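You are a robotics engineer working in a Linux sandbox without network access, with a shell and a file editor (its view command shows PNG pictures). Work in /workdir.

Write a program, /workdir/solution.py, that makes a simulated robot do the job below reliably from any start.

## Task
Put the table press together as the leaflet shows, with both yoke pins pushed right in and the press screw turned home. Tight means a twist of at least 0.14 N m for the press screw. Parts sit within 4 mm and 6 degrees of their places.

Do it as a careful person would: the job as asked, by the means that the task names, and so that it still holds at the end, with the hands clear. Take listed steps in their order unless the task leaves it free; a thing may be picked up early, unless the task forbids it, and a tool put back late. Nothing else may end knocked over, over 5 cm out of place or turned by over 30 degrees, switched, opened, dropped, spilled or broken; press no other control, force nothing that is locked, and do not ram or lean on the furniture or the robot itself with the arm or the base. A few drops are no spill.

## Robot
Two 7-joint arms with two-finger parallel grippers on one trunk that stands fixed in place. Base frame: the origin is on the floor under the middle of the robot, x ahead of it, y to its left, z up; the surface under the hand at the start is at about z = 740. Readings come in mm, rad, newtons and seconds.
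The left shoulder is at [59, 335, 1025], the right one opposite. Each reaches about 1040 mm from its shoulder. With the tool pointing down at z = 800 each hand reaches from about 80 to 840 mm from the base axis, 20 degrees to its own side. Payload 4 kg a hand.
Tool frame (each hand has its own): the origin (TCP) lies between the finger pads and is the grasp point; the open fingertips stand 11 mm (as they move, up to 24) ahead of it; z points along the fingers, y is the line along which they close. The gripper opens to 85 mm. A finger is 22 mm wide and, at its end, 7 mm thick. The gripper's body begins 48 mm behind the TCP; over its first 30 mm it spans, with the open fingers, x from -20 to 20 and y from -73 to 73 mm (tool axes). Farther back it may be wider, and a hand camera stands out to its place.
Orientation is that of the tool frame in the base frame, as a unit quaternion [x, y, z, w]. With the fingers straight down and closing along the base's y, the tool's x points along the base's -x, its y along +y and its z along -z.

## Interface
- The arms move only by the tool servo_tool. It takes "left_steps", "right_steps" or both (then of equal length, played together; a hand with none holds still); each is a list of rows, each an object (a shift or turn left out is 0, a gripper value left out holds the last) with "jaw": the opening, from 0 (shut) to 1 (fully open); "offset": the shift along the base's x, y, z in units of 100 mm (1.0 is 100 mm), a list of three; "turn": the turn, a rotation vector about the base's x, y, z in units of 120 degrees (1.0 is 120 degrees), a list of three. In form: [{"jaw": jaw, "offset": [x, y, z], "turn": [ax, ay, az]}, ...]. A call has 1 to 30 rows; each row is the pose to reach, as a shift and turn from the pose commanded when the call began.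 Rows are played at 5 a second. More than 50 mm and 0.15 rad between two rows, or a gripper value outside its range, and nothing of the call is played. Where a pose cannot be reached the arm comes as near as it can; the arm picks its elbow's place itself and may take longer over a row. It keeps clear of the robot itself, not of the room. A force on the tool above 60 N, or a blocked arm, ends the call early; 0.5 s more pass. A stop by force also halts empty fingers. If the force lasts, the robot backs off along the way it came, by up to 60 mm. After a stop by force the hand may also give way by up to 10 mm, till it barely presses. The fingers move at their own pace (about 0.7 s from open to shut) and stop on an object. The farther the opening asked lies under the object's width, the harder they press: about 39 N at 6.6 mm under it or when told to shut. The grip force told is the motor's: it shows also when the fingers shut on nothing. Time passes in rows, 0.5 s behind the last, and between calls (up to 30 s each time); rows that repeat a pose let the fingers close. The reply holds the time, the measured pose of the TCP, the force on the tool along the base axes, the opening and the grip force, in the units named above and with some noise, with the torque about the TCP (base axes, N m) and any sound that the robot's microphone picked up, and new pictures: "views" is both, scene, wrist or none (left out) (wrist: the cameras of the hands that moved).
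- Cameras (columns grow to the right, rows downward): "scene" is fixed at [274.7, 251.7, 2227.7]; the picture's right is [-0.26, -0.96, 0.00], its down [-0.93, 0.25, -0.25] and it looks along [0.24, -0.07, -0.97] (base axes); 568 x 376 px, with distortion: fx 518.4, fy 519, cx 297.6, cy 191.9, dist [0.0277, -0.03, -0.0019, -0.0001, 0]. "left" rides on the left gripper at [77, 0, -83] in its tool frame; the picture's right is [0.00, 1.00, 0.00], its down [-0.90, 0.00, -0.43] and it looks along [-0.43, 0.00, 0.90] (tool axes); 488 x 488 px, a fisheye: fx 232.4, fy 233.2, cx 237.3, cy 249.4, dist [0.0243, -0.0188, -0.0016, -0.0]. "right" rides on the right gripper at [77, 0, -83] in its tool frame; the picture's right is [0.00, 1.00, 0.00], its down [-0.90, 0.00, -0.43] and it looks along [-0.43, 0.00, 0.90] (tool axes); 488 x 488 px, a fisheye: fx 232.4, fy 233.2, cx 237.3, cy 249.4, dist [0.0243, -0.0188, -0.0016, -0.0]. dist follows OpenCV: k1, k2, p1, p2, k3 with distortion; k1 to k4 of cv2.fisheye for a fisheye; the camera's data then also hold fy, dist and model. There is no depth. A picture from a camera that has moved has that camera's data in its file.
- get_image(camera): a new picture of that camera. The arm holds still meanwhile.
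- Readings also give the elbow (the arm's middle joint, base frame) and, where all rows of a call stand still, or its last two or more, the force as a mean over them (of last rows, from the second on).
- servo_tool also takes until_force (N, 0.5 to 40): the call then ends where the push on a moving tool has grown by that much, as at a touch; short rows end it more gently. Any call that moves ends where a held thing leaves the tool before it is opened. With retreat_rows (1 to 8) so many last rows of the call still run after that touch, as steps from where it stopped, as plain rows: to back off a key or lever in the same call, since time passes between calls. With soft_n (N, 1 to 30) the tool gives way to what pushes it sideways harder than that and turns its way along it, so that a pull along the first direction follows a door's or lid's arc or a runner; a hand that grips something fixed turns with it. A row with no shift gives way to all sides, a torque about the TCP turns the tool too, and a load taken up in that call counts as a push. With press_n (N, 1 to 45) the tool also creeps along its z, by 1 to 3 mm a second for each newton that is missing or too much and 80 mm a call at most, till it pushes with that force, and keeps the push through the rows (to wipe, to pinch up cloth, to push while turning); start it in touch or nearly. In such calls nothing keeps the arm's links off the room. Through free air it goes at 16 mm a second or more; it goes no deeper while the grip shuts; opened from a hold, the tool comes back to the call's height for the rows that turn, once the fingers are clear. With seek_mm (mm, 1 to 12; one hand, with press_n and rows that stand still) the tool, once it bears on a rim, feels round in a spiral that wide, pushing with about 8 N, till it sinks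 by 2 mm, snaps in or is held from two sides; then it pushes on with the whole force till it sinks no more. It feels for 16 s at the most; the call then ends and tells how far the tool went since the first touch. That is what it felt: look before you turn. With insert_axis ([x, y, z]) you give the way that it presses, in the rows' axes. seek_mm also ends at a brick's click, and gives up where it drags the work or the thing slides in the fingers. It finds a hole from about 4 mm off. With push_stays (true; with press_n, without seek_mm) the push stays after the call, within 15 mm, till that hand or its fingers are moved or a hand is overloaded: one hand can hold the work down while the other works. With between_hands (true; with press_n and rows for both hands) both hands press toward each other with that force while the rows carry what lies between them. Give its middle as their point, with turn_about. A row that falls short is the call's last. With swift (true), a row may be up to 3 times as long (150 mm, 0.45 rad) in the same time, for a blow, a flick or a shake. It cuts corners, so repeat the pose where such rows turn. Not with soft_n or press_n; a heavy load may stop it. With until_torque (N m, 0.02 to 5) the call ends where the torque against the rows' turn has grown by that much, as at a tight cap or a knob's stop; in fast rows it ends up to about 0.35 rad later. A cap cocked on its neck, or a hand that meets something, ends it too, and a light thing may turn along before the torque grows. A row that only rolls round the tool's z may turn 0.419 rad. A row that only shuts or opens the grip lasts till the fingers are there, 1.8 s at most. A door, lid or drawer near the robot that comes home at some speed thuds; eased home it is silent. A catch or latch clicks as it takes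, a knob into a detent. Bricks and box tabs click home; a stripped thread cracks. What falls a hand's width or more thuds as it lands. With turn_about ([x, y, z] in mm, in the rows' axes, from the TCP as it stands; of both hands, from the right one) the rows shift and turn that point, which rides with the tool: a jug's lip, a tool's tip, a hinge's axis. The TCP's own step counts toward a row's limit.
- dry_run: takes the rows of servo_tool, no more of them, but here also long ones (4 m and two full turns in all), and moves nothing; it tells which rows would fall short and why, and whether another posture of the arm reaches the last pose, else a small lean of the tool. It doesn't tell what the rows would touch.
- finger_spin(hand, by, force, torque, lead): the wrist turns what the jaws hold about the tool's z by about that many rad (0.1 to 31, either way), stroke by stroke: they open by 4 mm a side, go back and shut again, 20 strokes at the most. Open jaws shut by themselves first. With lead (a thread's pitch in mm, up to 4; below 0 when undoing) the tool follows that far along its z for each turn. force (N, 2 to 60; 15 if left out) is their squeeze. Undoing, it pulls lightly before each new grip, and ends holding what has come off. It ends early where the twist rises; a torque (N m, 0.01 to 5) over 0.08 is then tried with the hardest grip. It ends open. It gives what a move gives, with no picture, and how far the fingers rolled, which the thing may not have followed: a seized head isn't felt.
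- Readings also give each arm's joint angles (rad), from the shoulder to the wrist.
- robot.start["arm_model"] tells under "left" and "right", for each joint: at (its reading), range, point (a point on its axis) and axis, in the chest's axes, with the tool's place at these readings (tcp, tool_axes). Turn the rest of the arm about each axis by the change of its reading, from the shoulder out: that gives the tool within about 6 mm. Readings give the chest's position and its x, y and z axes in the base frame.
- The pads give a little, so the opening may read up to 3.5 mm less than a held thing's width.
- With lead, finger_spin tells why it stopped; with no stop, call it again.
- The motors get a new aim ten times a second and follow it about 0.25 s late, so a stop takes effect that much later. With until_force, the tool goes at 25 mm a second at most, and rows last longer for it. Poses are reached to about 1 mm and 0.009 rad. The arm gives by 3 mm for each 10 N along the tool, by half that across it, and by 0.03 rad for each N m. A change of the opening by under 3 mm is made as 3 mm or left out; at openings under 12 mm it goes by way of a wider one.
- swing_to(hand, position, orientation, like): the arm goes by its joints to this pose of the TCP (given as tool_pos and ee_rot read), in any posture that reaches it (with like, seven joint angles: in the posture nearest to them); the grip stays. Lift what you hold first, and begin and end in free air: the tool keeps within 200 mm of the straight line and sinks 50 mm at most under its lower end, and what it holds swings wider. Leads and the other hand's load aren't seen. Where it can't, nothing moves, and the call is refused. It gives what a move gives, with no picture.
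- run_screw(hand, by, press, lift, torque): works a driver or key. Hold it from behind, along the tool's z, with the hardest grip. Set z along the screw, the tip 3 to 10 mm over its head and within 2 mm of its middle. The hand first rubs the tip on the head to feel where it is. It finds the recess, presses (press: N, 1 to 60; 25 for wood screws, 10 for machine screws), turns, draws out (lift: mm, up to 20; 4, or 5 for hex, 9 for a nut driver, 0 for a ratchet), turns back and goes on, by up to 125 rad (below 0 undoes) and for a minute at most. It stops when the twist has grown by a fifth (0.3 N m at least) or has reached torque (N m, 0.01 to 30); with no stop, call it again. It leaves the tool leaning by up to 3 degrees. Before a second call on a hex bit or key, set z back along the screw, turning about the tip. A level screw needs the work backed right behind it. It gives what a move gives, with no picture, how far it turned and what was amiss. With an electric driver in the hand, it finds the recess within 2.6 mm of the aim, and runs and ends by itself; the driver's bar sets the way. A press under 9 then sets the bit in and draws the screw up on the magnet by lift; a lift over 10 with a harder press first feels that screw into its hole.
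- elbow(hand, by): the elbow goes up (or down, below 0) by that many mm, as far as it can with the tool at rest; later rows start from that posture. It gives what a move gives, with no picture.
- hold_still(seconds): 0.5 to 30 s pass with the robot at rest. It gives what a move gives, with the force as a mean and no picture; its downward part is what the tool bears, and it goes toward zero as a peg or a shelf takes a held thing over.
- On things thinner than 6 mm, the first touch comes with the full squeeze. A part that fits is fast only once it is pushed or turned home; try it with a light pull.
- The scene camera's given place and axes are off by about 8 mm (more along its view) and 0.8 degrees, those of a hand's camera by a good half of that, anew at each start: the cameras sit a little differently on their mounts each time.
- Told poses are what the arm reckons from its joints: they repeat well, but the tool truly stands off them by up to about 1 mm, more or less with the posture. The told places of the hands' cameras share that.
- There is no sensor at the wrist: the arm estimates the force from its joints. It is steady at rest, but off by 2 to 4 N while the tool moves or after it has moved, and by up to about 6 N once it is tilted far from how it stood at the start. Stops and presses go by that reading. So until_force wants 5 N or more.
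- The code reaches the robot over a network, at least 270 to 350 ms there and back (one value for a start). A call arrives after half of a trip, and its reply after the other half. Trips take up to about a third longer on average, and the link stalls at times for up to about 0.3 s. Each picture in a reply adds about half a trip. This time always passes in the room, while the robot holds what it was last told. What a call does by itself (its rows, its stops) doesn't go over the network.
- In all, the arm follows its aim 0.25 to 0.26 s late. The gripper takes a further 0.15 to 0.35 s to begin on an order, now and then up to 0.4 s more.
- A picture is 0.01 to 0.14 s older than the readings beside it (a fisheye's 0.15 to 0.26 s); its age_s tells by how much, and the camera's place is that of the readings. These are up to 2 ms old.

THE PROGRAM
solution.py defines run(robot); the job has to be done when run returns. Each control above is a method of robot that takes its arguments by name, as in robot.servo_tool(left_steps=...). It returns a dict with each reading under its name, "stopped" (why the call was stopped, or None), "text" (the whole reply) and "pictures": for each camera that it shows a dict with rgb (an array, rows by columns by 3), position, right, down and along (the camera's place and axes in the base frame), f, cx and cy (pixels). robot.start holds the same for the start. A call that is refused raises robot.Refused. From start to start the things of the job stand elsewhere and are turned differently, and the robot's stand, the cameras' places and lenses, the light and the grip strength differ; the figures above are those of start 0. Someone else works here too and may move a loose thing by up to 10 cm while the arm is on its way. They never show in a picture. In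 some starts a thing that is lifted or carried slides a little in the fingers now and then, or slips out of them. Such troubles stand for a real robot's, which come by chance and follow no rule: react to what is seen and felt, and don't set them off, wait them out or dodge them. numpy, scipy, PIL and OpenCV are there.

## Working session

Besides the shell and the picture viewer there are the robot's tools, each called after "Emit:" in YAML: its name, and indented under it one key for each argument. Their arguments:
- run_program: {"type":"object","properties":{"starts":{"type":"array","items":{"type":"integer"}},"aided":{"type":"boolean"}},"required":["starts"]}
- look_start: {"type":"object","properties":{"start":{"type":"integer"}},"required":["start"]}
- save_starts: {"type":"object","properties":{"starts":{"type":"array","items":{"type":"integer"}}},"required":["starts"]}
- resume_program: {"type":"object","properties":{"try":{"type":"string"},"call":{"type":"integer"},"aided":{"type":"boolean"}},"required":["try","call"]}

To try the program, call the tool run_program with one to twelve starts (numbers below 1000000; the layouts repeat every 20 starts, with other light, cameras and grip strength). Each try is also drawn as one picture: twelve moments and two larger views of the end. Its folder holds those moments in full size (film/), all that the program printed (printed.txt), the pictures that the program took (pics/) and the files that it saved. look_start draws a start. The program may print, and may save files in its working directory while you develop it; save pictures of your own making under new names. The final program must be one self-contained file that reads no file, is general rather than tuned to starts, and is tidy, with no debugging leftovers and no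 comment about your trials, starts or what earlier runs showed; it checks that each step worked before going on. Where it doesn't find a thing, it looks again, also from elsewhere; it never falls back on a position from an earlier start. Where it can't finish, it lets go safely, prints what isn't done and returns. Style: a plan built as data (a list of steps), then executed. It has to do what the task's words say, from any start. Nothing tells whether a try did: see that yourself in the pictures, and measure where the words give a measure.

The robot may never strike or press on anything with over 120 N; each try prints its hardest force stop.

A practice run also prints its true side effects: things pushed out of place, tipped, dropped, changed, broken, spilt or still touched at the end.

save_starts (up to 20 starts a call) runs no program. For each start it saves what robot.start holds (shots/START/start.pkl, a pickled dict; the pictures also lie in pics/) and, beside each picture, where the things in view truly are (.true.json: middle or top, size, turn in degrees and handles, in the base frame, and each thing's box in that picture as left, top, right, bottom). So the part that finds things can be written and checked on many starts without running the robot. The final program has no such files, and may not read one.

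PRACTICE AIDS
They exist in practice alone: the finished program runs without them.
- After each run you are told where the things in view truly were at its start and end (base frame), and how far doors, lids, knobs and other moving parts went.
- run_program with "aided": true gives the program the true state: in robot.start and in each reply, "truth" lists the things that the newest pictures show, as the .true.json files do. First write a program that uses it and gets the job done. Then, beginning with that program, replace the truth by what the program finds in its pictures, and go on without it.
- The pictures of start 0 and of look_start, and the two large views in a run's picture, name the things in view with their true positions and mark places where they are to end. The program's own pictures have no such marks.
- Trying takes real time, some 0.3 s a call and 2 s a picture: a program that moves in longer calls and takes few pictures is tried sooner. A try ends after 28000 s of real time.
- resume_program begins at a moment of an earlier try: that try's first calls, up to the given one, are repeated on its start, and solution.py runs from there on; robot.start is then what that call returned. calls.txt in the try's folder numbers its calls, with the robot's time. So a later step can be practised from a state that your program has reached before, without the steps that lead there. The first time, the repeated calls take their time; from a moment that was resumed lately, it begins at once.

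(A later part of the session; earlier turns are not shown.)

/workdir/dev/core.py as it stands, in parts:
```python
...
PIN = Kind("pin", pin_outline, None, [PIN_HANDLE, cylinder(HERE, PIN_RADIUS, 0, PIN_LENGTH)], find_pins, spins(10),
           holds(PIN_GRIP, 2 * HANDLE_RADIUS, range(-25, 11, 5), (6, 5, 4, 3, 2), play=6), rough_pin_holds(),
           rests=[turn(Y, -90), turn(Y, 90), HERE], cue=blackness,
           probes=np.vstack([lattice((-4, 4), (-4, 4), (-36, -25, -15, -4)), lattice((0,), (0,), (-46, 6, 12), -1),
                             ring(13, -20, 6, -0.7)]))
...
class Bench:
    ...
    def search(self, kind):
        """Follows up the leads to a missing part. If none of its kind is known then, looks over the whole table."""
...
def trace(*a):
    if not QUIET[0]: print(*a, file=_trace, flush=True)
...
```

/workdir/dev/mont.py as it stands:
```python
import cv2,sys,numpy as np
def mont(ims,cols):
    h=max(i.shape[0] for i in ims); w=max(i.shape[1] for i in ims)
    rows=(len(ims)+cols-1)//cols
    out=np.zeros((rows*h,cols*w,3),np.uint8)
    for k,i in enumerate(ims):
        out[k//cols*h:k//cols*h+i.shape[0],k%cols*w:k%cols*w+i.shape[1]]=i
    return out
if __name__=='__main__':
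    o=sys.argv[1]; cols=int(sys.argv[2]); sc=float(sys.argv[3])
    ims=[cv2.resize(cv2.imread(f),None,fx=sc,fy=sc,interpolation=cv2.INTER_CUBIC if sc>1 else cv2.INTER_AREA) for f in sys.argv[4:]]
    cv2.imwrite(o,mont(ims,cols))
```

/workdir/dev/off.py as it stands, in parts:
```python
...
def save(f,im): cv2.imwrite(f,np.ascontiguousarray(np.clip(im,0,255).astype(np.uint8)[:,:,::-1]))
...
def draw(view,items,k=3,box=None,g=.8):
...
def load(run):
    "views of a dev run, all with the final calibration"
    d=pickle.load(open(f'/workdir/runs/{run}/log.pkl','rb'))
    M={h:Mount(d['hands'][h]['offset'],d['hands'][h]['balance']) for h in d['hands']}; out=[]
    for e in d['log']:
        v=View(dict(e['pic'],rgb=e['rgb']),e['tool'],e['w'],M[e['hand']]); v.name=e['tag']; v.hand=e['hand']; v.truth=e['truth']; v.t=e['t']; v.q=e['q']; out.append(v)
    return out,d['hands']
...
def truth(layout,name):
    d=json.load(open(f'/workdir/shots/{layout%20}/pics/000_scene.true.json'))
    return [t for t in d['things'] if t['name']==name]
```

View /workdir/v/a.png

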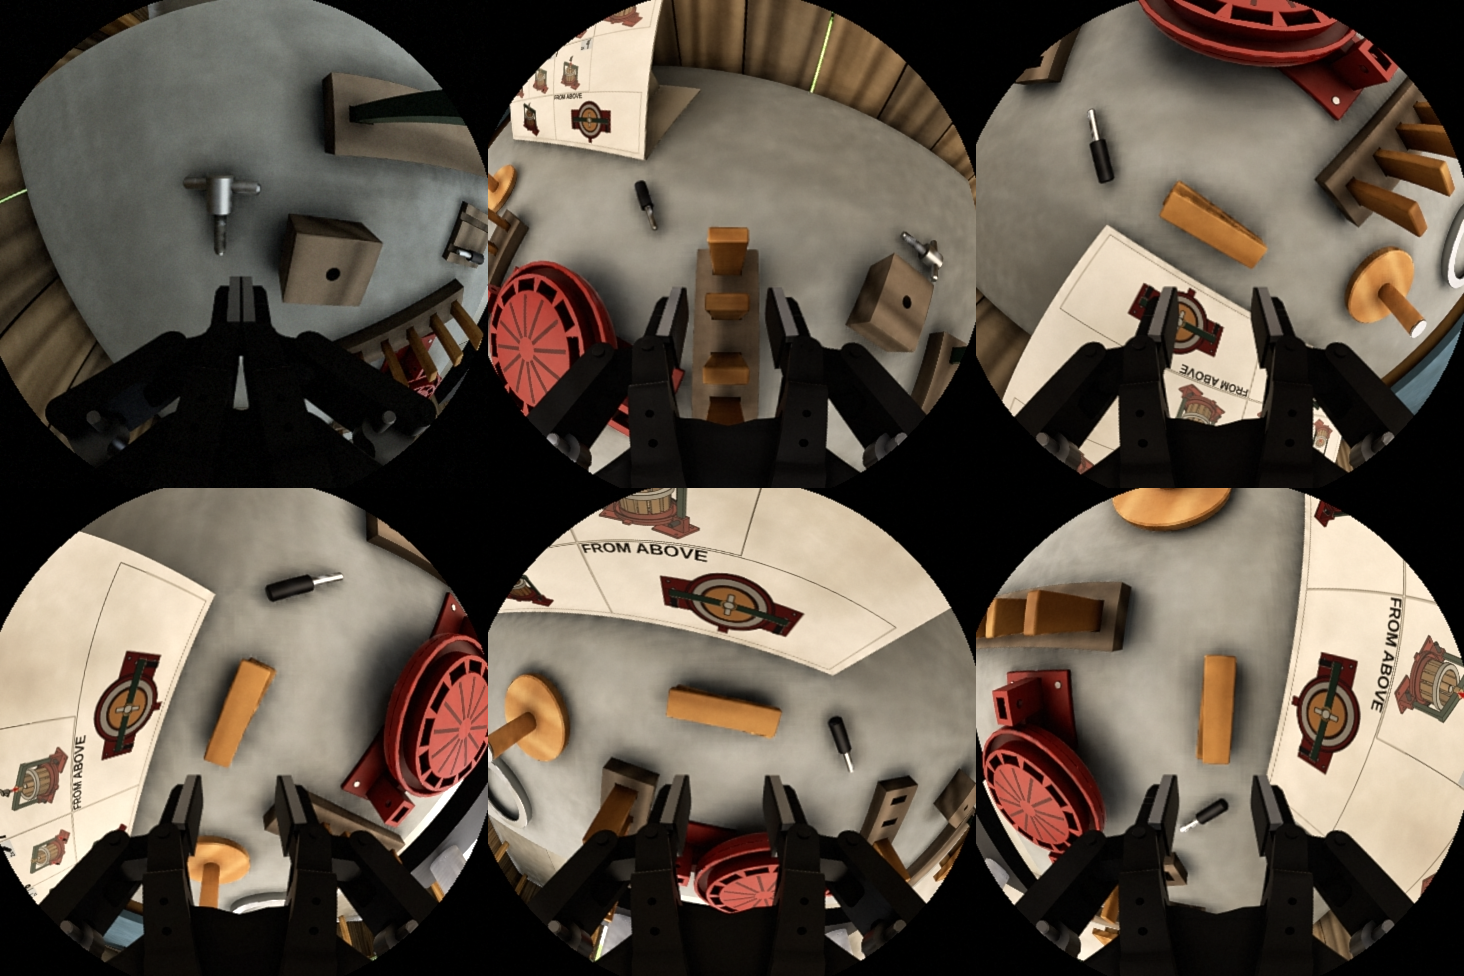

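```bash
cd /workdir && awk '/STEP push pin 1/{f=1} f' runs/023_start80/trace.txt | grep -v "peck" | cut -c1-200 | head -120
```

```text
STEP push pin 1 right in 1660 call 625
JOB pin left cost 52 2 w 16.0 take [ 537. -181.  777.] yaw -4 lean [0. 0.] put [553.  -4. 804.] yaw -1 lean [ 0. 20.]
  pre #142 0.74 67 [ 0.   0.2 -1.2] [-0.  0.  0.]
  at [-0.05 -0.57  0.52] [-1.9  0.1  0.9]
INJECT pin [ 535. -181.  802.] yaw -4 lean [0. 0.]
TROUBLE push pin 1 right in the pin slipped out of the left hand
SLIP pin [ 535. -181.  802.] yaw -4 lean [0. 0.] from [ 553.64 -182.43  758.  ]
STEP push pin 1 right in 1699 call 638
     stray pin 0.73/268 [ 542. -183.  759.] 0.73/268 [ 542. -183.  759.] 0.73/266 [ 542. -183.  759.]
     stray pin 0.68/251 [ 542. -183.  759.] 0.68/251 [ 542. -183.  759.] 0.68/251 [ 542. -183.  759.]
  stray found pin [ 542. -183.  759.] [-0.36  0.93  0.  ]
DETOUR pin right cost 149 20 w 16.0 take [ 550. -193.  784.] yaw 112 lean [ -5. -15.] put [770.  82. 772.] yaw -88 lean [20. 12.]
  pre #151 0.82 71 [ 0.   0.3 -0.2] [-0.9  0.   0. ]
  at [ 0.27 -0.04  0.59] [ 0.8 -0.1 -0.3]
  down [-1.46 -0.   -0.66] [-0.8 -2.2  3.7]
     stray pin 0.68/261 [778.  70. 748.] 0.68/261 [778.  70. 748.] 0.68/259 [778.  70. 748.]
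  stray found pin [778.  70. 748.] [ 0.01 -1.    0.  ]
JOB pin left cost 75 11 w 16.0 take [774.  92. 770.] yaw -90 lean [ 10. -10.] put [549. -11. 803.] yaw -4 lean [11. 39.]
  pre #156 0.74 70 [ 0.4  0.7 -1.4] [-0.4  0.2 -0. ]
  at [-0.53 -0.23  0.38] [-1.9  0.9  1.5]
  hover [ 0.1 -0.4 -1.6] 20.9 15.5 [ 0.85  1.18 -0.26  0.92  0.74  1.62  2.02]
  held #157 0.78 43 [-1.4  0.5  2. ] [-0.4 -2.2 -0. ]
  press -1.9 [-7.7  1.   1.8]
STEP push pin 2 right in 1905 call 696
JOB pin left cost 91 9 w 16.0 take [ 529. -225.  779.] yaw -4 lean [10. -1.] put [553. 246. 804.] yaw 2 lean [ 10. -30.]
  pre #158 0.67 60 [ 0.   1.3 -1.7] [-0.2  0.   0. ]
  at [-0.52  0.09  0.8 ] [-1.2  1.2  1.1]
  hover [-2.4  0.7 -0.8] 20.7 16.0 [ 0.17  0.72  0.5   2.05 -1.28  0.92 -1.89]
  held #159 0.68 36 [-2.1  0.   2.5] [-0.1 -3.6  0. ]
  hover [-0.8  0.6 -0.1] 21.0 15.5 [ 0.13  0.69  0.44  2.13 -1.39  0.85 -1.76]
  held #160 0.96 53 [-0.4 -0.1  2.3] [-0.  11.4  0. ]
  hover [-2.3  1.  -1.8] 20.8 15.5 [ 0.13  0.73  0.45  1.9  -1.04  0.99 -2.13]
  held #161 0.85 46 [1.4 0.  1. ] [-0.1  1.1  0. ]
  press 1.5 [-13.4   1.2   3.4]
STEP look closely at the press screw 2217 call 842
     block 0.67 [ 818. -119.] 0.25 [ 687. -116.] 0.19 [ 696. -260.] 0.24 [ 874. -114.] 0.19 [ 849. -168.] 0.16 [ 748. -290.]
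  found block [ 818. -119.  740.] [0. 0. 1.]
     screw 0.28/0.63 [ 822. -119.  744.]U 0.23/0.37 [671.   9. 743.]U 0.24/0.23 [ 660. -292.  753.]
  found press screw [ 822. -119.  744.] [0. 0. 1.]
STEP put the press screw into the nut 2252 call 852
JOB press screw right cost 55 6 w 26.0 take [ 819. -119.  821.] yaw -174 lean [20.  2.] put [ 587.  117. 1002.] yaw -120 lean [10. 17.]
  pre #166 0.71 70 [0.2 0.  0. ] [ 0.   0.  -0.4]
  at [-0.17  0.47  0.53] [ 1.  -0.9 -0.6]
INJECT press screw [ 614.   90. 1055.] yaw -126 lean [11. 16.]
TROUBLE put the press screw into the nut the press screw slipped out of the right hand
SLIP press screw [ 613.   90. 1055.] yaw -126 lean [11. 16.] from [ 822.5  -118.87  784.07]
STEP put the press screw into the nut 2282 call 864
     stray press screw 0.34/122 [605. 280. 774.] 0.29/77 [586. 284. 775.] 0.27/83 [566. 281. 775.]
     stray press screw 0.27/67 [538. 239. 780.] 0.13/209 [606. 284. 778.] 0.22/72 [540. 236. 783.]
     stray press screw 0.39/80 [572. 233. 827.] 0.40/65 [570. 268. 787.] 0.33/67 [547. 247. 789.]
     stray press screw 0.30/125 [545. 205. 775.] 0.24/140 [540. 218. 767.] 0.27/91 [546. 205. 772.]
     stray press screw 0.23/153 [568. 267. 785.] 0.21/101 [566. 266. 787.] 0.23/93 [533. 227. 776.]
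     screw 0.27/0.45 [558. 196. 742.]U 0.29/0.33 [930. 205. 744.]U 0.27/0.28 [891. 442. 745.]U
     stray press screw 0.35/37 [465. 179. 895.] 0.23/55 [455. 170. 882.] 0.30/37 [450. 172. 879.]
     stray press screw 0.35/91 [537. 143. 852.] 0.29/105 [534. 137. 864.] 0.19/119 [533. 135. 860.]
     screw 0.36/0.36 [519. -64. 753.] 0.38/0.29 [561. -73. 753.] 0.29/0.32 [ 680. -148.  753.]
     stray press screw 0.31/49 [ 471. -157.  890.] 0.30/50 [ 472. -152.  899.] 0.29/37 [455.  26. 874.]
     stray press screw 0.33/275 [ 514. -202.  761.] 0.32/265 [ 513. -202.  758.] 0.30/266 [ 511. -212.  766.]
     stray press screw 0.27/202 [479. -67. 761.] 0.27/202 [479. -67. 761.] 0.25/188 [479. -72. 778.]
     stray press screw 0.28/211 [480. -67. 762.] 0.28/211 [480. -67. 762.] 0.29/227 [479. -65. 781.]
     screw 0.26/0.42 [946. 274. 744.]U 0.25/0.30 [650. 377. 753.] 0.24/0.30 [694. 154. 743.]U
     stray press screw 0.32/213 [887. 405. 780.] 0.26/185 [890. 398. 775.] 0.28/189 [891. 398. 766.]
     stray press screw 0.24/205 [888. 405. 775.] 0.22/184 [887. 395. 769.] 0.20/174 [887. 386. 775.]
     stray press screw 0.20/100 [554. 286. 870.] 0.20/101 [547. 286. 868.] 0.18/89 [556. 283. 867.]
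     screw 0.27/0.49 [ 581. -245.  743.]U 0.30/0.42 [ 573. -135.  753.] 0.30/0.41 [ 436. -139.  753.]
  found press screw [ 581. -245.  743.] [0. 0. 1.]
JOB press screw right cost 47 6 w 26.0 take [ 578. -245.  820.] yaw 175 lean [20. -2.] put [ 588.  117. 1002.] yaw -105 lean [ 5. 19.]
  pre #229 0.31 30 [-2.8 -1.8  0. ] [0.  0.  0.4]
  at [-0.01 -0.32  0.26] [-0.1 -1.3  0.2]
     screw 0.29/0.33 [ 601. -211.  753.] 0.26/0.33 [ 515. -140.  753.] 0.22/0.37 [ 509. -146.  745.]U
     stray press screw 0.20/56 [ 459. -158.  896.] 0.21/46 [ 458. -146.  887.] 0.16/63 [ 457. -159.  923.]
     stray press screw 0.35/280 [ 510. -213.  769.] 0.31/247 [ 509. -213.  775.] 0.35/250 [ 515. -204.  752.]
TROUBLE put the press screw into the nut the fingers missed the press screw: they stood 0.0 mm apart
STEP put the press screw into the nut 2857 call 1027
     screw 0.29/0.35 [929. 205. 744.]U 0.28/0.31 [558. 191. 744.]U 0.27/0.25 [892. 443. 744.]U
     stray press screw 0.36/45 [447. 179. 864.] 0.29/34 [451. 178. 867.] 0.27/33 [458. 186. 896.]
     stray press screw 0.29/137 [529. 135. 884.] 0.20/157 [536. 203. 753.] 0.20/157 [536. 203. 753.]
     screw 0.38/0.39 [562. -79. 753.] 0.35/0.39 [519. -63. 753.] 0.30/0.34 [ 682. -149.  753.]
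     stray press screw 0.33/38 [451.  12. 868.] 0.23/42 [449.   1. 852.] 0.26/38 [ 469. -154.  904.]
     stray press screw 0.26/168 [534.  42. 753.] 0.26/168 [534.  42. 753.] 0.25/159 [534.  43. 753.]
     stray press screw 0.37/282 [ 515. -204.  753.] 0.32/236 [ 514. -190.  753.] 0.32/236 [ 514. -190.  753.]
     screw 0.26/0.42 [946. 274. 744.]U 0.24/0.37 [693. 153. 743.]U 0.25/0.30 [647. 377. 753.]
     stray press screw 0.32/275 [878. 399. 782.] 0.31/219 [889. 407. 775.] 0.29/197 [888. 412. 775.]
     stray press screw 0.26/183 [891. 384. 775.] 0.23/247 [879. 401. 782.] 0.22/187 [888. 396. 775.]
     stray press screw 0.31/229 [887. 442. 775.] 0.25/220 [886. 443. 767.] 0.24/174 [889. 402. 775.]
     stray press screw 0.23/106 [548. 283. 869.] 0.20/87 [547. 285. 864.] 0.16/82 [546. 282. 857.]
     screw 0.30/0.56 [ 579. -245.  742.]U 0.30/0.37 [ 573. -135.  753.] 0.29/0.37 [ 435. -139.  753.]
  found press screw [ 579. -245.  742.] [0. 0. 1.]
JOB press screw right cost 47 6 w 26.0 take [ 583. -245.  819.] yaw 175 lean [-20.   2.] put [ 585.  120. 1002.] yaw -0 lean [20. -0.]
  pre #280 0.38 48 [ 1.1 -2.3  0. ] [ 0.  0. -0.]
  at [ 0.18 -0.23  0.29] [ 1.1  0.5 -2.2]
     screw 0.29/0.34 [ 600. -212.  753.] 0.25/0.31 [ 517. -139.  753.] 0.26/0.29 [ 560. -142.  753.]
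     stray press screw 0.21/63 [ 460. -145.  889.] 0.18/66 [ 456. -188.  924.] 0.20/42 [ 457. -155.  891.]
     stray press screw 0.32/277 [ 510. -207.  755.] 0.32/277 [ 510. -207.  755.] 0.34/308 [ 503. -196.  761.]
TROUBLE put the press screw into the nut the fingers missed the press screw: they stood 0.0 mm apart
STEP put the press screw into the nut 3290 call 1149
     screw 0.30/0.33 [930. 206. 745.]U 0.28/0.34 [558. 191. 743.]U 0.28/0.26 [890. 440. 746.]U
     stray press screw 0.34/41 [461. 173. 890.] 0.31/42 [448. 176. 866.] 0.24/37 [442. 153. 830.]
     stray press screw 0.24/134 [528. 133. 876.] 0.24/134 [528. 133. 876.] 0.28/92 [545. 154. 862.]
     stray press screw 0.25/111 [526.  69. 894.] 0.19/97 [531.  91. 890.] 0.18/91 [532. 100. 888.]
     screw 0.35/0.36 [519. -64. 753.] 0.36/0.32 [560. -79. 753.] 0.24/0.42 [ 691. -271.  739.]U
  found press screw [ 691. -271.  739.] [0. 0. 1.]
JOB press screw right cost 49 6 w 26.0 take [ 688. -271.  816.] yaw -176 lean [20.  1.] put [ 585.  119. 1002.] yaw -165 lean [19.  5.]
  pre #305 0.23 23 [ 1.8 -2.9  0. ] [0.  0.  0.4]
     screw 0.32/0.46 [ 602. -212.  753.] 0.30/0.35 [ 677. -146.  753.] 0.29/0.34 [ 539. -137.  753.]
     stray press screw 0.38/228 [ 601. -175.  755.] 0.33/236 [ 606. -174.  763.] 0.33/236 [ 606. -174.  763.]
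     stray press screw 0.23/211 [ 602. -173.  762.] 0.23/211 [ 602. -173.  762.] 0.23/240 [ 603. -175.  759.]
TROUBLE put the press screw into the nut the press screw is not where it was
STEP put the press screw into the nut 3487 call 1205
     screw 0.29/0.32 [929. 205. 745.]U 0.27/0.30 [558. 191. 744.]U 0.28/0.24 [890. 440. 744.]U
     stray press screw 0.23/60 [457. 170. 880.] 0.29/40 [447. 176. 860.] 0.25/28 [454. 171. 885.]
     stray press screw 0.24/153 [533. 202. 753.] 0.24/153 [533. 202. 753.] 0.24/115 [538. 140. 852.]
     screw 0.37/0.36 [560. -78. 753.] 0.34/0.37 [520. -64. 753.] 0.28/0.37 [ 436. -134.  753.]
     stray press screw 0.31/48 [ 465. -152.  904.] 0.27/55 [ 467. -155.  883.] 0.28/42 [448.   8. 858.]
     stray press screw 0.36/295 [ 509. -212.  771.] 0.33/266 [ 509. -212.  775.] 0.36/273 [ 514. -204.  753.]
     stray press screw 0.23/206 [489. -69. 775.] 0.30/107 [538.  39. 775.] 0.29/142 [539.  37. 767.]
     screw 0.25/0.42 [947. 274. 742.]U 0.24/0.36 [914. 416. 745.]U 0.26/0.33 [646. 376. 753.]
     stray press screw 0.32/211 [888. 411. 775.] 0.27/198 [890. 397. 775.] 0.30/200 [890. 400. 763.]
     stray press screw 0.25/179 [890. 413. 777.] 0.25/174 [890. 411. 777.] 0.25/188 [890. 412. 775.]
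     screw 0.29/0.62 [ 580. -245.  743.]U 0.30/0.38 [ 573. -135.  753.] 0.30/0.37 [ 435. -138.  753.]
```

```bash
cd /workdir && cat > /tmp/a.py <<'EOF'
import sys; sys.path.insert(0,'/workdir/dev')
from off import *
vs,h=load('023_start80')
print([(i,v.name) for i,v in enumerate(vs)][166:180])
ims=[cv2.resize(v.rgb,None,fx=1,fy=1).clip(0,255).astype(np.uint8) for v in vs[167:171]]
for i in (159,160):
    v=vs[i]; g,f=v.truth['held']; ims.append(draw(v,[(v.tool@g,PIN.outline),(v.tool@f,PIN.outline)],4,122))
save('/workdir/v/a.png',mont(ims,3))
EOF
OMP_NUM_THREADS=1 python3 /tmp/a.py; awk '/STEP push pin 2/{f=1} /STEP look/{f=0} f' runs/023_start80/trace.txt | cut -c1-120 | awk '{printf "%s | ", $0} END{print ""}' | sed 's/  peck//g' | cut -c1-3000
```

```text
[(166, 'pre press screw'), (167, 'lead press screw'), (168, 'lead press screw'), (169, 'lead press screw'), (170, 'lead press screw'), (171, 'examine press screw'), (172, 'examine press screw'), (173, 'examine press screw'), (174, 'examine press screw'), (175, 'lead press screw'), (176, 'lead press screw'), (177, 'lead press screw'), (178, 'lead press screw'), (179, 'examine press screw')]
STEP push pin 2 right in 1905 call 696 | JOB pin left cost 91 9 w 16.0 take [ 529. -225.  779.] yaw -4 lean [10. -1.] put [553. 246. 804.] yaw 2 lean [ 10. -30.] |   pre #158 0.67 60 [ 0.   1.3 -1.7] [-0.2  0.   0. ] |   at [-0.52  0.09  0.8 ] [-1.2  1.2  1.1] |   hover [-2.4  0.7 -0.8] 20.7 16.0 [ 0.17  0.72  0.5   2.05 -1.28  0.92 -1.89] |   held #159 0.68 36 [-2.1  0.   2.5] [-0.1 -3.6  0. ] |  [0. 0.] -0.9 |  [-0.65 -1.13] -0.6 |  [ 0.65 -1.13] -0.3 |  [1.3 0. ] -0.4 |  [0.65 1.13] -0.3 |  [-0.65  1.13] -0.3 |  [-1.3  0. ] -0.2 |   hover [-0.8  0.6 -0.1] 21.0 15.5 [ 0.13  0.69  0.44  2.13 -1.39  0.85 -1.76] |   held #160 0.96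 53 [-0.4 -0.1  2.3] [-0.  11.4  0. ] |  [0. 0.] 2.6 |  [-0.65 -1.13] 3.1 |  [ 0.65 -1.13] 2.8 |  [1.3 0. ] 2.8 |  [0.65 1.13] 2.8 |  [-0.65  1.13] 2.8 |  [-1.3  0. ] 3.0 |  [-1.95 -1.13] 3.1 |  [ 0.   -2.25] 3.1 |  [ 1.95 -1.13] 2.8 |  [1.95 1.13] 2.9 |  [0.   2.25] 3.0 |  [-1.95  1.13] 3.2 |  [-1.3  -2.25] 3.1 |  [ 1.3  -2.25] 3.1 |  [2.6 0. ] 2.9 |  [1.3  2.25] 3.0 |  [-1.3   2.25] 3.1 |  [-2.6  0. ] 3.1 |   hover [-2.3  1.  -1.8] 20.8 15.5 [ 0.13  0.73  0.45  1.9  -1.04  0.99 -2.13] |   held #161 0.85 46 [1.4 0.  1. ] [-0.1  1.1  0. ] |  [0. 0.] 2.4 |  [-0.65 -1.13] 2.5 |  [ 0.65 -1.13] 2.3 |  [1.3 0. ] 2.6 |  [0.65 1.13] 2.4 |  [-0.65  1.13] 2.2 |  [-1.3  0. ] 2.4 |  [-1.95 -1.13] 2.5 |  [ 0.   -2.25] 2.5 |  [ 1.95 -1.13] 2.2 |  [1.95 1.13] 2.4 |  [0.   2.25] 2.5 |  [-1.95  1.13] 2.5 |  [-1.3  -2.25] 9.1 then 34.5/32.0 [-8.5  0.1 -2.9] [-3.57 -0.44  2.35] |   press 1.5 [-13.4   1.2   3.4] | 
```

View /workdir/v/a.png

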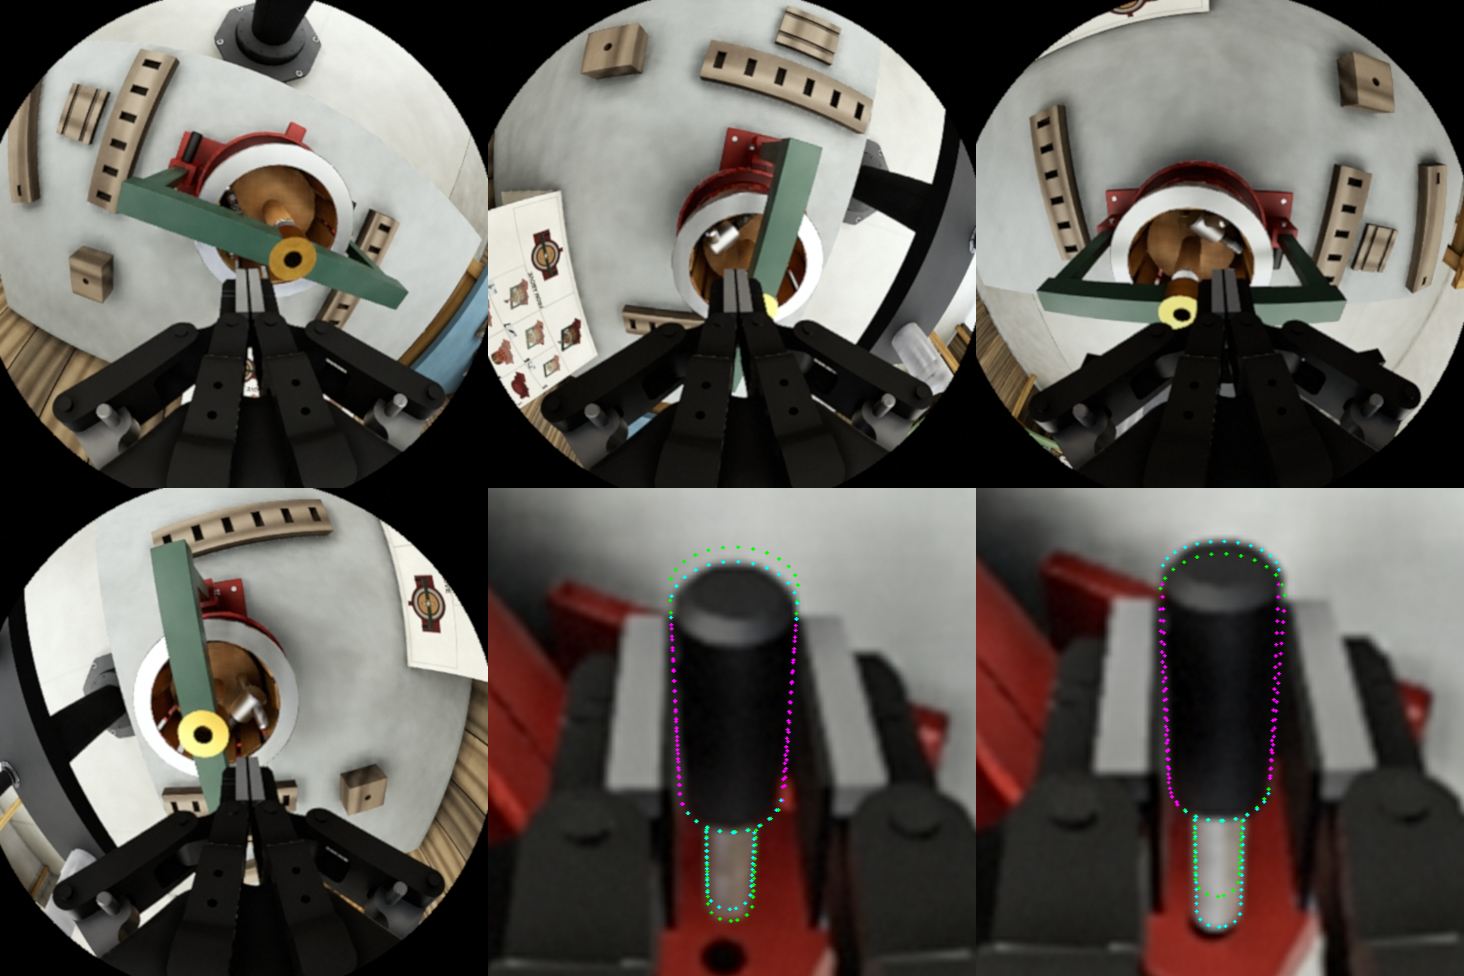

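```bash
cd /workdir && cat > dev/pinstat.py <<'EOF'
import glob,re,sys
for f in sorted(sum([glob.glob(f'/workdir/runs/{r}_*/trace.txt') for r in sys.argv[1:]],[])):
    out=[];cur=None
    for l in open(f):
        if l.startswith('JOB'):
            cur=None
            if l.startswith('JOB pin'): cur=[l.split()[2][0]+' '+re.search(r'put .*yaw (\S+) lean (\[.*\])',l).group(1)+re.search(r'put .*lean (\[.*\])',l).group(1)]; out.append(cur); n=0
        elif cur is not None:
            if l.startswith('  held'): cur.append((f'{n}x ' if n else '')+'H'+re.sub(r'\s+',' ',l.split(None,4)[4].strip())); n=0
            elif l.startswith('  peck'):
                n+=1
                if 'then' in l: cur.append(f'#{n} '+re.sub(r'\s+',' ',l[7:l.index('/')]))
            elif l.startswith('  press') or l.startswith('TROUBLE'): cur.append(l.strip()[:11] if l[0]==' ' else l.strip()[-40:])
    for c in out: print(f.split('/')[-2][-7:],' | '.join(c))
EOF
python3 dev/pinstat.py 022 023 | cut -c1-260
```

```text
start64 l -0[ 0. 20.] |  missed the pin: they stood 0.0 mm apart
start64 l -0[ 0. 20.] |  missed the pin: they stood 0.0 mm apart
start64 l -0[ 0. 20.] |  missed the pin: they stood 0.0 mm apart
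start64 l -0[ 0. 20.] | H[-2.1 0. 2.4] [-0.1 -1.9 0. ] | #2 [-0.65 -1.13] 9.7 then 33.9 | press -1.0 
start64 l -0[ -0. -20.] | H[-1.4 -0.3 2.7] [ 0.1 -1.5 0.1] |  in the pin slipped out of the left hand | n no hand can bring the pin to its place | n no hand can bring the pin to its place | n no hand can bring the pin to its place | n no hand can bring the pin
start65 l -0[ -0. -30.] | H[-1.7 -0.4 2.3] [ 0.2 -1.9 0.1] | #1 [0. 0.] 7.2 then 33.1 | press 0.8 [
start65 l -0[ 0. 20.] | H[-1.5 -0.1 2.3] [-0. -1.8 0. ] | #1 [0. 0.] 8.1 then 33.1 | press 0.1 [
start66 r -0[ 0. 20.] | H[-1.3 -0.4 2.6] [ 0.3 -1.8 0.1] | #1 [0. 0.] 8.6 then 32.7 | press -0.0 
start66 l -1[ -0. -20.] |  in the pin slipped out of the left hand
start66 l -1[ -0. -20.] | H[-1. 0.2 2.2] [-0.3 -1. -0. ] | #1 [0. 0.] 7.5 then 32.9 | press 1.2 [
start67 r -0[ 0. 20.] | H[-1.4 1. 2.2] [-0.7 -1.5 -0.1] | #1 [0. 0.] 8.2 then 33.4 | press 0.8 [
start67 l -0[ -0. -20.] | H[-1.3 0.6 2. ] [-0.5 -1.4 -0.1] | #1 [0. 0.] 7.3 then 32.7 | press 1.0 [
start68 r -0[ 0. 20.] | H[-1.9 -0.1 3.2] [ 0. -1.6 0. ] | #1 [0. 0.] 7.5 then 33.5 | press 0.9 [
start68 l 1[  5. -20.] | H[-1.1 -0.3 2.5] [ 0.2 -2. 0. ] | #1 [0. 0.] 8.8 then 33.8 | press -0.1 
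start69 r 2[ 10. -20.] | H[-0.9 -0.2 2.9] [ 0.2 -2.4 0. ] | #1 [0. 0.] 8.6 then 32.7 | press 0.3 [
start69 l -0[ 0. 20.] | H[-1.2 0.2 2. ] [-0.2 -1.7 -0. ] | #2 [-0.65 -1.13] 9.2 then 32.9 | press 0.4 [
start70 l 0[  0. -20.] | H[-0.9 -0.2 2.4] [ 0.1 -1.1 0. ] | #1 [0. 0.] 7.3 then 33.2 | press -0.1 
start70 l 0[-0. 30.] | H[-1.9 -0. 3.1] [ 0.1 -1.6 -0. ] | #1 [0. 0.] 8.2 then 33.2 | press 0.3 [
start72 l -1[ 5. 20.] | H[-1.1 -0.1 2.6] [ 0. -2. 0.] | #1 [0. 0.] 8.6 then 33.8 | press -0.7 
start72 l 4[ 16. -29.] | H[-0.4 0. 2.2] [-0. -1.8 -0. ] | #1 [0. 0.] 7.9 then 29.5 | press -0.0 
start73 r 0[-0. 20.] | H[-0.7 0.3 2.5] [-0.4 -1.5 -0. ] | #1 [0. 0.] 7.8 then 30.4 | press 1.1 [
start73 l -1[ -0. -40.] | H[-1.1 0. 2.8] [-0. -1.7 -0. ] | #2 [-0.65 -1.13] 3.7 then 29.2 | press 1.9 [
start74 r -0[ 0. 20.] | H[-2. 0.5 2.9] [-0.3 -1.9 -0.1] | #1 [0. 0.] 8.4 then 34.0 | press -0.8 
start74 l 0[  0. -20.] |  in the pin slipped out of the left hand | n no hand can bring the pin to its place | n no hand can bring the pin to its place | n no hand can bring the pin to its place | n no hand can bring the pin to its place | n no hand can bring 
start75 l -0[ -0. -20.] |  missed the pin: they stood 0.0 mm apart
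start75 l -0[ -0. -20.] | H[-1.5 -0.2 2.6] [ 0.1 -1.4 0. ] | #1 [0. 0.] 8.6 then 33.0 | press 0.9 [
start75 l -0[ 0. 30.] | H[-1.9 0.3 2.4] [-0.3 -2.2 -0. ] | #1 [0. 0.] 7.9 then 32.9 | press 0.5 [
start76 r -0[ 0. 20.] | in the pin slipped out of the right hand
start76 r -0[ 0. 40.] | H[-0.9 0.4 2.4] [-0.4 -0.4 -0. ] | #1 [0. 0.] 7.9 then 33.1 | press -0.1  | n no hand can bring the pin to its place | n no hand can bring the pin to its place | n no hand can bring the pin to its place | n no hand can bring the pin to 
start77 r 2[ 10. -20.] | in the pin slipped out of the right hand | in the pin slipped out of the right hand
start77 l -1[ 0. 20.] | H[-1.9 0.6 2.8] [-0.5 -2.4 -0.1] | #1 [0. 0.] 8.5 then 34.8 | press -1.1  | n no hand can bring the pin to its place | n no hand can bring the pin to its place | n no hand can bring the pin to its place | n no hand can bring the pin to 
start78 r -1[ 0. 20.] | H[-1.6 0.3 2.5] [-0.3 -1.2 -0. ] | #2 [-0.65 -1.13] 9.5 then 34.5 | press -2.1 
start78 l -0[ -0. -20.] |  in the pin slipped out of the left hand
start78 l -0[ -0. -40.] | H[-0.8 0.1 0.8] [-0.2 -0.8 -0. ] | #2 [-0.65 -1.13] 7.5 then 32.8 | press 0.6 [
start79 r 0[-0. 20.] | H[-1.3 0.3 2.2] [-0.1 -2.5 -0. ] | #1 [0. 0.] 8.2 then 32.5 | press 0.9 [
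start79 l -0[ -0. -30.] |  in the pin slipped out of the left hand
start79 l -0[ -0. -50.] | H[-1.6 -0.1 2.3] [-0. -1.7 0. ] | #1 [0. 0.] 7.9 then 32.9 | press 0.6 [ | ress screw slipped out of the right hand
start80 l -1[ 0. 20.] |  in the pin slipped out of the left hand
start80 l -4[11. 39.] | H[-1.4 0.5 2. ] [-0.4 -2.2 -0. ] | #1 [0. 0.] 8.7 then 34.1 | press -1.9 
start80 l 2[ 10. -30.] | H[-2.1 0. 2.5] [-0.1 -3.6 0. ] | 7x H[-0.4 -0.1 2.3] [-0. 11.4 0. ] | 19x H[1.4 0. 1. ] [-0.1 1.1 0. ] | #14 [-1.3 -2.25] 9.1 then 34.5 | press 1.5 [
start81 l -1[ -0. -30.] |  in the pin slipped out of the left hand |  missed the pin: they stood 0.0 mm apart |  missed the pin: they stood 0.0 mm apart |  missed the pin: they stood 0.0 mm apart
start81 l -1[ 0. 20.] | H[-1.6 0.2 2.4] [-0.2 -1. -0. ] | #1 [0. 0.] 7.8 then 34.4 | press -1.0  |  missed the pin: they stood 0.0 mm apart |  missed the pin: they stood 0.0 mm apart | missed the pin: they stood 60.4 mm apart |  missed the pin: they stood 0.0 
start82 l -0[ -0. -30.] | H[-2. 0.2 2. ] [-0.2 -2.1 -0. ] | #2 [-0.65 -1.13] 6.5 then 31.8 | press 0.9 [
start82 l -0[ 0. 20.] |  in the pin slipped out of the left hand
start82 r 1[-0. 20.] | H[-3.8 0.4 0.8] [-0.2 -4. -0. ] | #1 [0. 0.] 8.1 then 32.3 | press 1.3 [
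start83 l -0[ 0. 20.] |  in the pin slipped out of the left hand
start83 l -2[ 6. 40.] | H[-1.2 0.2 2.3] [-0.2 -2.2 -0. ] | #1 [0. 0.] 8.4 then 33.5 | press -0.3 
start83 l -0[ -0. -20.] | H[-1.5 -0.2 2.9] [ 0.1 -1.9 0. ] | #1 [0. 0.] 7.4 then 33.5 | press 1.0 [
start86 r 0[-0. 20.] | in the pin slipped out of the right hand
start86 l -0[ 0. 20.] | H[-2.1 -0.2 2.2] [ 0. -2.5 0. ] | #1 [0. 0.] 7.7 then 32.9 | press 0.5 [
start86 l -0[ -0. -20.] | H[-0.9 -0.1 2.3] [ 0. -1.2 0. ] | #1 [0. 0.] 7.6 then 31.1 | press 1.0 [
start90 l -0[ -0. -20.] |  in the pin slipped out of the left hand
start90 r -1[ 5. 20.] | H[ 0.9 -0.1 0.1] [0.1 1.3 0. ] | 7x H[3.2 0.2 0.4] [-0.1 6. -0. ] | 19x H[ 0.3 -0.1 -0.4] [ 0.1 -0.1 0. ] | ht in the pin does not go into its place
start90 l -1[ 5. 20.] | H[ 3.5 0.3 -0.6] [-0.4 3.9 -0. ] | 7x H[ 0.4 0.2 -0.5] [-0.1 0.6 -0. ] | 19x H[-0. -0.1 -0.6] [0. 0.8 0. ] | ht in the pin does not go into its place
start90 r -2[20. 10.] | H[ 3.4 0.2 -0.3] [-0.1 4. -0. ] | 7x H[ 0.4 -0.1 3.4] [-0. 9.4 0. ] | #1 [0. 0.] 8.2 then 30.2 | press -1.0 
start90 l -0[ -0. -40.] | H[-1.3 -0.1 2.7] [ 0.1 -1. 0. ] | #1 [0. 0.] 7.5 then 33.3 | press 0.2 [
start91 r 0[-0. 20.] | in the pin slipped out of the right hand
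start91 l 0[-0. 20.] | H[-2. 0. 1.9] [ 0. -2. -0.] | #1 [0. 0.] 8.2 then 33.1 | press 0.7 [
start91 l 0[  0. -20.] | H[-1.9 -0.4 3.1] [ 0.3 -2.2 0. ] | #1 [0. 0.] 7.9 then 34.1 | press -0.2 
start93 l 0[-0. 20.] |  in the pin slipped out of the left hand
start93 r 0[-0. 20.] | H[-2.2 -0.2 2.8] [ 0.1 -2.2 0. ] | #1 [0. 0.] 7.2 then 33.3 | press 0.8 [ | n no hand can bring the pin to its place | n no hand can bring the pin to its place | n no hand can bring the pin to its place | n no hand can bring the pin to i
```

```bash
cd /workdir && awk '/STEP push pin 1/{f=1} /STEP push pin 2/{f=0} f' runs/023_start90/trace.txt | grep -v "peck" | cut -c1-200; cat > /tmp/a.py <<'EOF'
import sys; sys.path.insert(0,'/workdir/dev')
from off import *
vs,h=load('023_start90'); ims=[]
for i,v in enumerate(vs):
    if v.name=='held pin' and 'held' in v.truth:
        g,f=v.truth['held']; im=draw(v,[(v.tool@g,PIN.outline),(v.tool@f,PIN.outline)],3,122).copy(); cv2.putText(im,str(i),(5,20),0,.7,(255,255,0)); ims.append(im)
save('/workdir/v/a.png',mont(ims[:8],4))
EOF
OMP_NUM_THREADS=1 python3 /tmp/a.py
```

```text
STEP push pin 1 right in 3304 call 1082
JOB pin left cost 74 2 w 16.0 take [ 324. -217.  777.] yaw 6 lean [0. 0.] put [405. 243. 804.] yaw -0 lean [ -0. -20.]
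  pre #374 0.81 74 [ 0.  -0.8  4.6] [1.9 0.  0. ]
  at [-0.24 -0.25  0.62] [-0.9 -0.5  2.8]
INJECT pin [340.   3. 917.] yaw 4 lean [-0. -9.]
   SOUND heard: thud
TROUBLE push pin 1 right in the pin slipped out of the left hand
SLIP pin [340.   3. 917.] yaw 4 lean [ -0. -10.] from [ 346.15 -213.58  758.  ]
STEP push pin 1 right in 3340 call 1095
     stray pin 0.78/236 [387.   7. 751.] 0.65/262 [387.   7. 751.] 0.65/262 [387.   7. 751.]
     stray pin 0.83/249 [386.   7. 749.] 0.83/249 [386.   7. 749.] 0.82/242 [386.   7. 749.]
  stray found pin [386.   7. 749.] [ 0.98  0.18 -0.  ]
JOB pin right cost 58 6 w 16.0 take [368.  -0. 769.] yaw 10 lean [ 3. 11.] put [403.  -3. 805.] yaw -1 lean [ 5. 20.]
  pre #383 0.69 57 [0.  0.3 1.6] [-0. -0.  0.]
  at [0.03 0.31 0.38] [ 1.1 -0.4  1.1]
  hover [ 2.5 -0.3  1. ] 43.2 16.1 [ 0.06  0.79 -0.94  2.16  1.38  0.43  1.11]
  held #384 0.52 29 [ 0.9 -0.1  0.1] [0.1 1.3 0. ]
  hover [0.4 0.9 1.1] 43.9 16.1 [ 0.05  0.79 -0.93  2.15  1.27  0.41  1.23]
  held #385 0.66 38 [3.2 0.2 0.4] [-0.1  6.  -0. ]
  hover [0.3 1.4 0.9] 43.5 16.1 [-0.04  0.89 -1.03  2.06  1.04  0.52  1.52]
  held #386 0.78 45 [ 0.3 -0.1 -0.4] [ 0.1 -0.1  0. ]
TROUBLE push pin 1 right in the pin does not go into its place
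  down [ 3.72 -0.94 -0.36] [2.  0.3 1.7]
     stray pin 0.80/253 [386.   6. 749.] 0.80/253 [386.   6. 749.] 0.80/249 [386.   6. 749.]
  stray found pin [386.   6. 749.] [ 0.99  0.16 -0.  ]
STEP push pin 1 right in 3744 call 1281
JOB pin left cost 57 6 w 16.0 take [367.  -0. 769.] yaw 9 lean [ 3. 11.] put [403.  -3. 805.] yaw -1 lean [ 5. 20.]
  pre #391 0.75 62 [ 0.  -0.2  2. ] [ 0.3 -0.  -0. ]
  at [-0.54  0.03  0.26] [-0.7 -0.5  2.6]
  hover [-0.3  0.5  2.4] 43.9 16.1 [ 0.68  0.87 -0.59  1.6   0.72  1.2   1.59]
  held #392 0.61 37 [ 3.5  0.3 -0.6] [-0.4  3.9 -0. ]
  hover [0.6 1.4 2.8] 43.7 16.1 [ 0.65  0.9  -0.6   1.54  0.66  1.24  1.65]
  held #393 0.77 47 [ 0.4  0.2 -0.5] [-0.1  0.6 -0. ]
  hover [-1.7  1.4  1.3] 44.3 16.1 [ 0.64  0.9  -0.6   1.54  0.65  1.23  1.66]
  held #394 0.75 46 [-0.  -0.1 -0.6] [0.  0.8 0. ]
TROUBLE push pin 1 right in the pin does not go into its place
  down [ 3.33  0.1  -0.04] [-0.7 -0.4  3.5]
     stray pin 0.84/255 [386.   6. 749.] 0.84/255 [386.   6. 749.] 0.79/248 [386.   6. 749.]
  stray found pin [386.   6. 749.] [ 0.99  0.16 -0.  ]
STEP push pin 1 right in 4087 call 1448
JOB pin right cost 64 8 w 16.0 take [362.   2. 767.] yaw 9 lean [20.  3.] put [398.   1. 804.] yaw -2 lean [20. 10.]
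  pre #399 0.72 67 [0.  0.4 0.8] [-0.6  0.   0. ]
  at [0.68 0.21 1.05] [0.8 1.7 0.4]
  hover [0.3 1.5 1.2] 43.8 15.6 [ 0.48  0.69 -0.72  2.2   1.58  0.63  0.64]
  held #400 0.50 26 [ 3.4  0.2 -0.3] [-0.1  4.  -0. ]
  hover [0.3 1.3 0.8] 43.5 15.6 [ 0.45  0.68 -0.7   2.17  1.44  0.55  0.83]
  held #401 0.96 50 [ 0.4 -0.1  3.4] [-0.   9.4  0. ]
  press -1.0 [-5.4  0.3  2.6]
```

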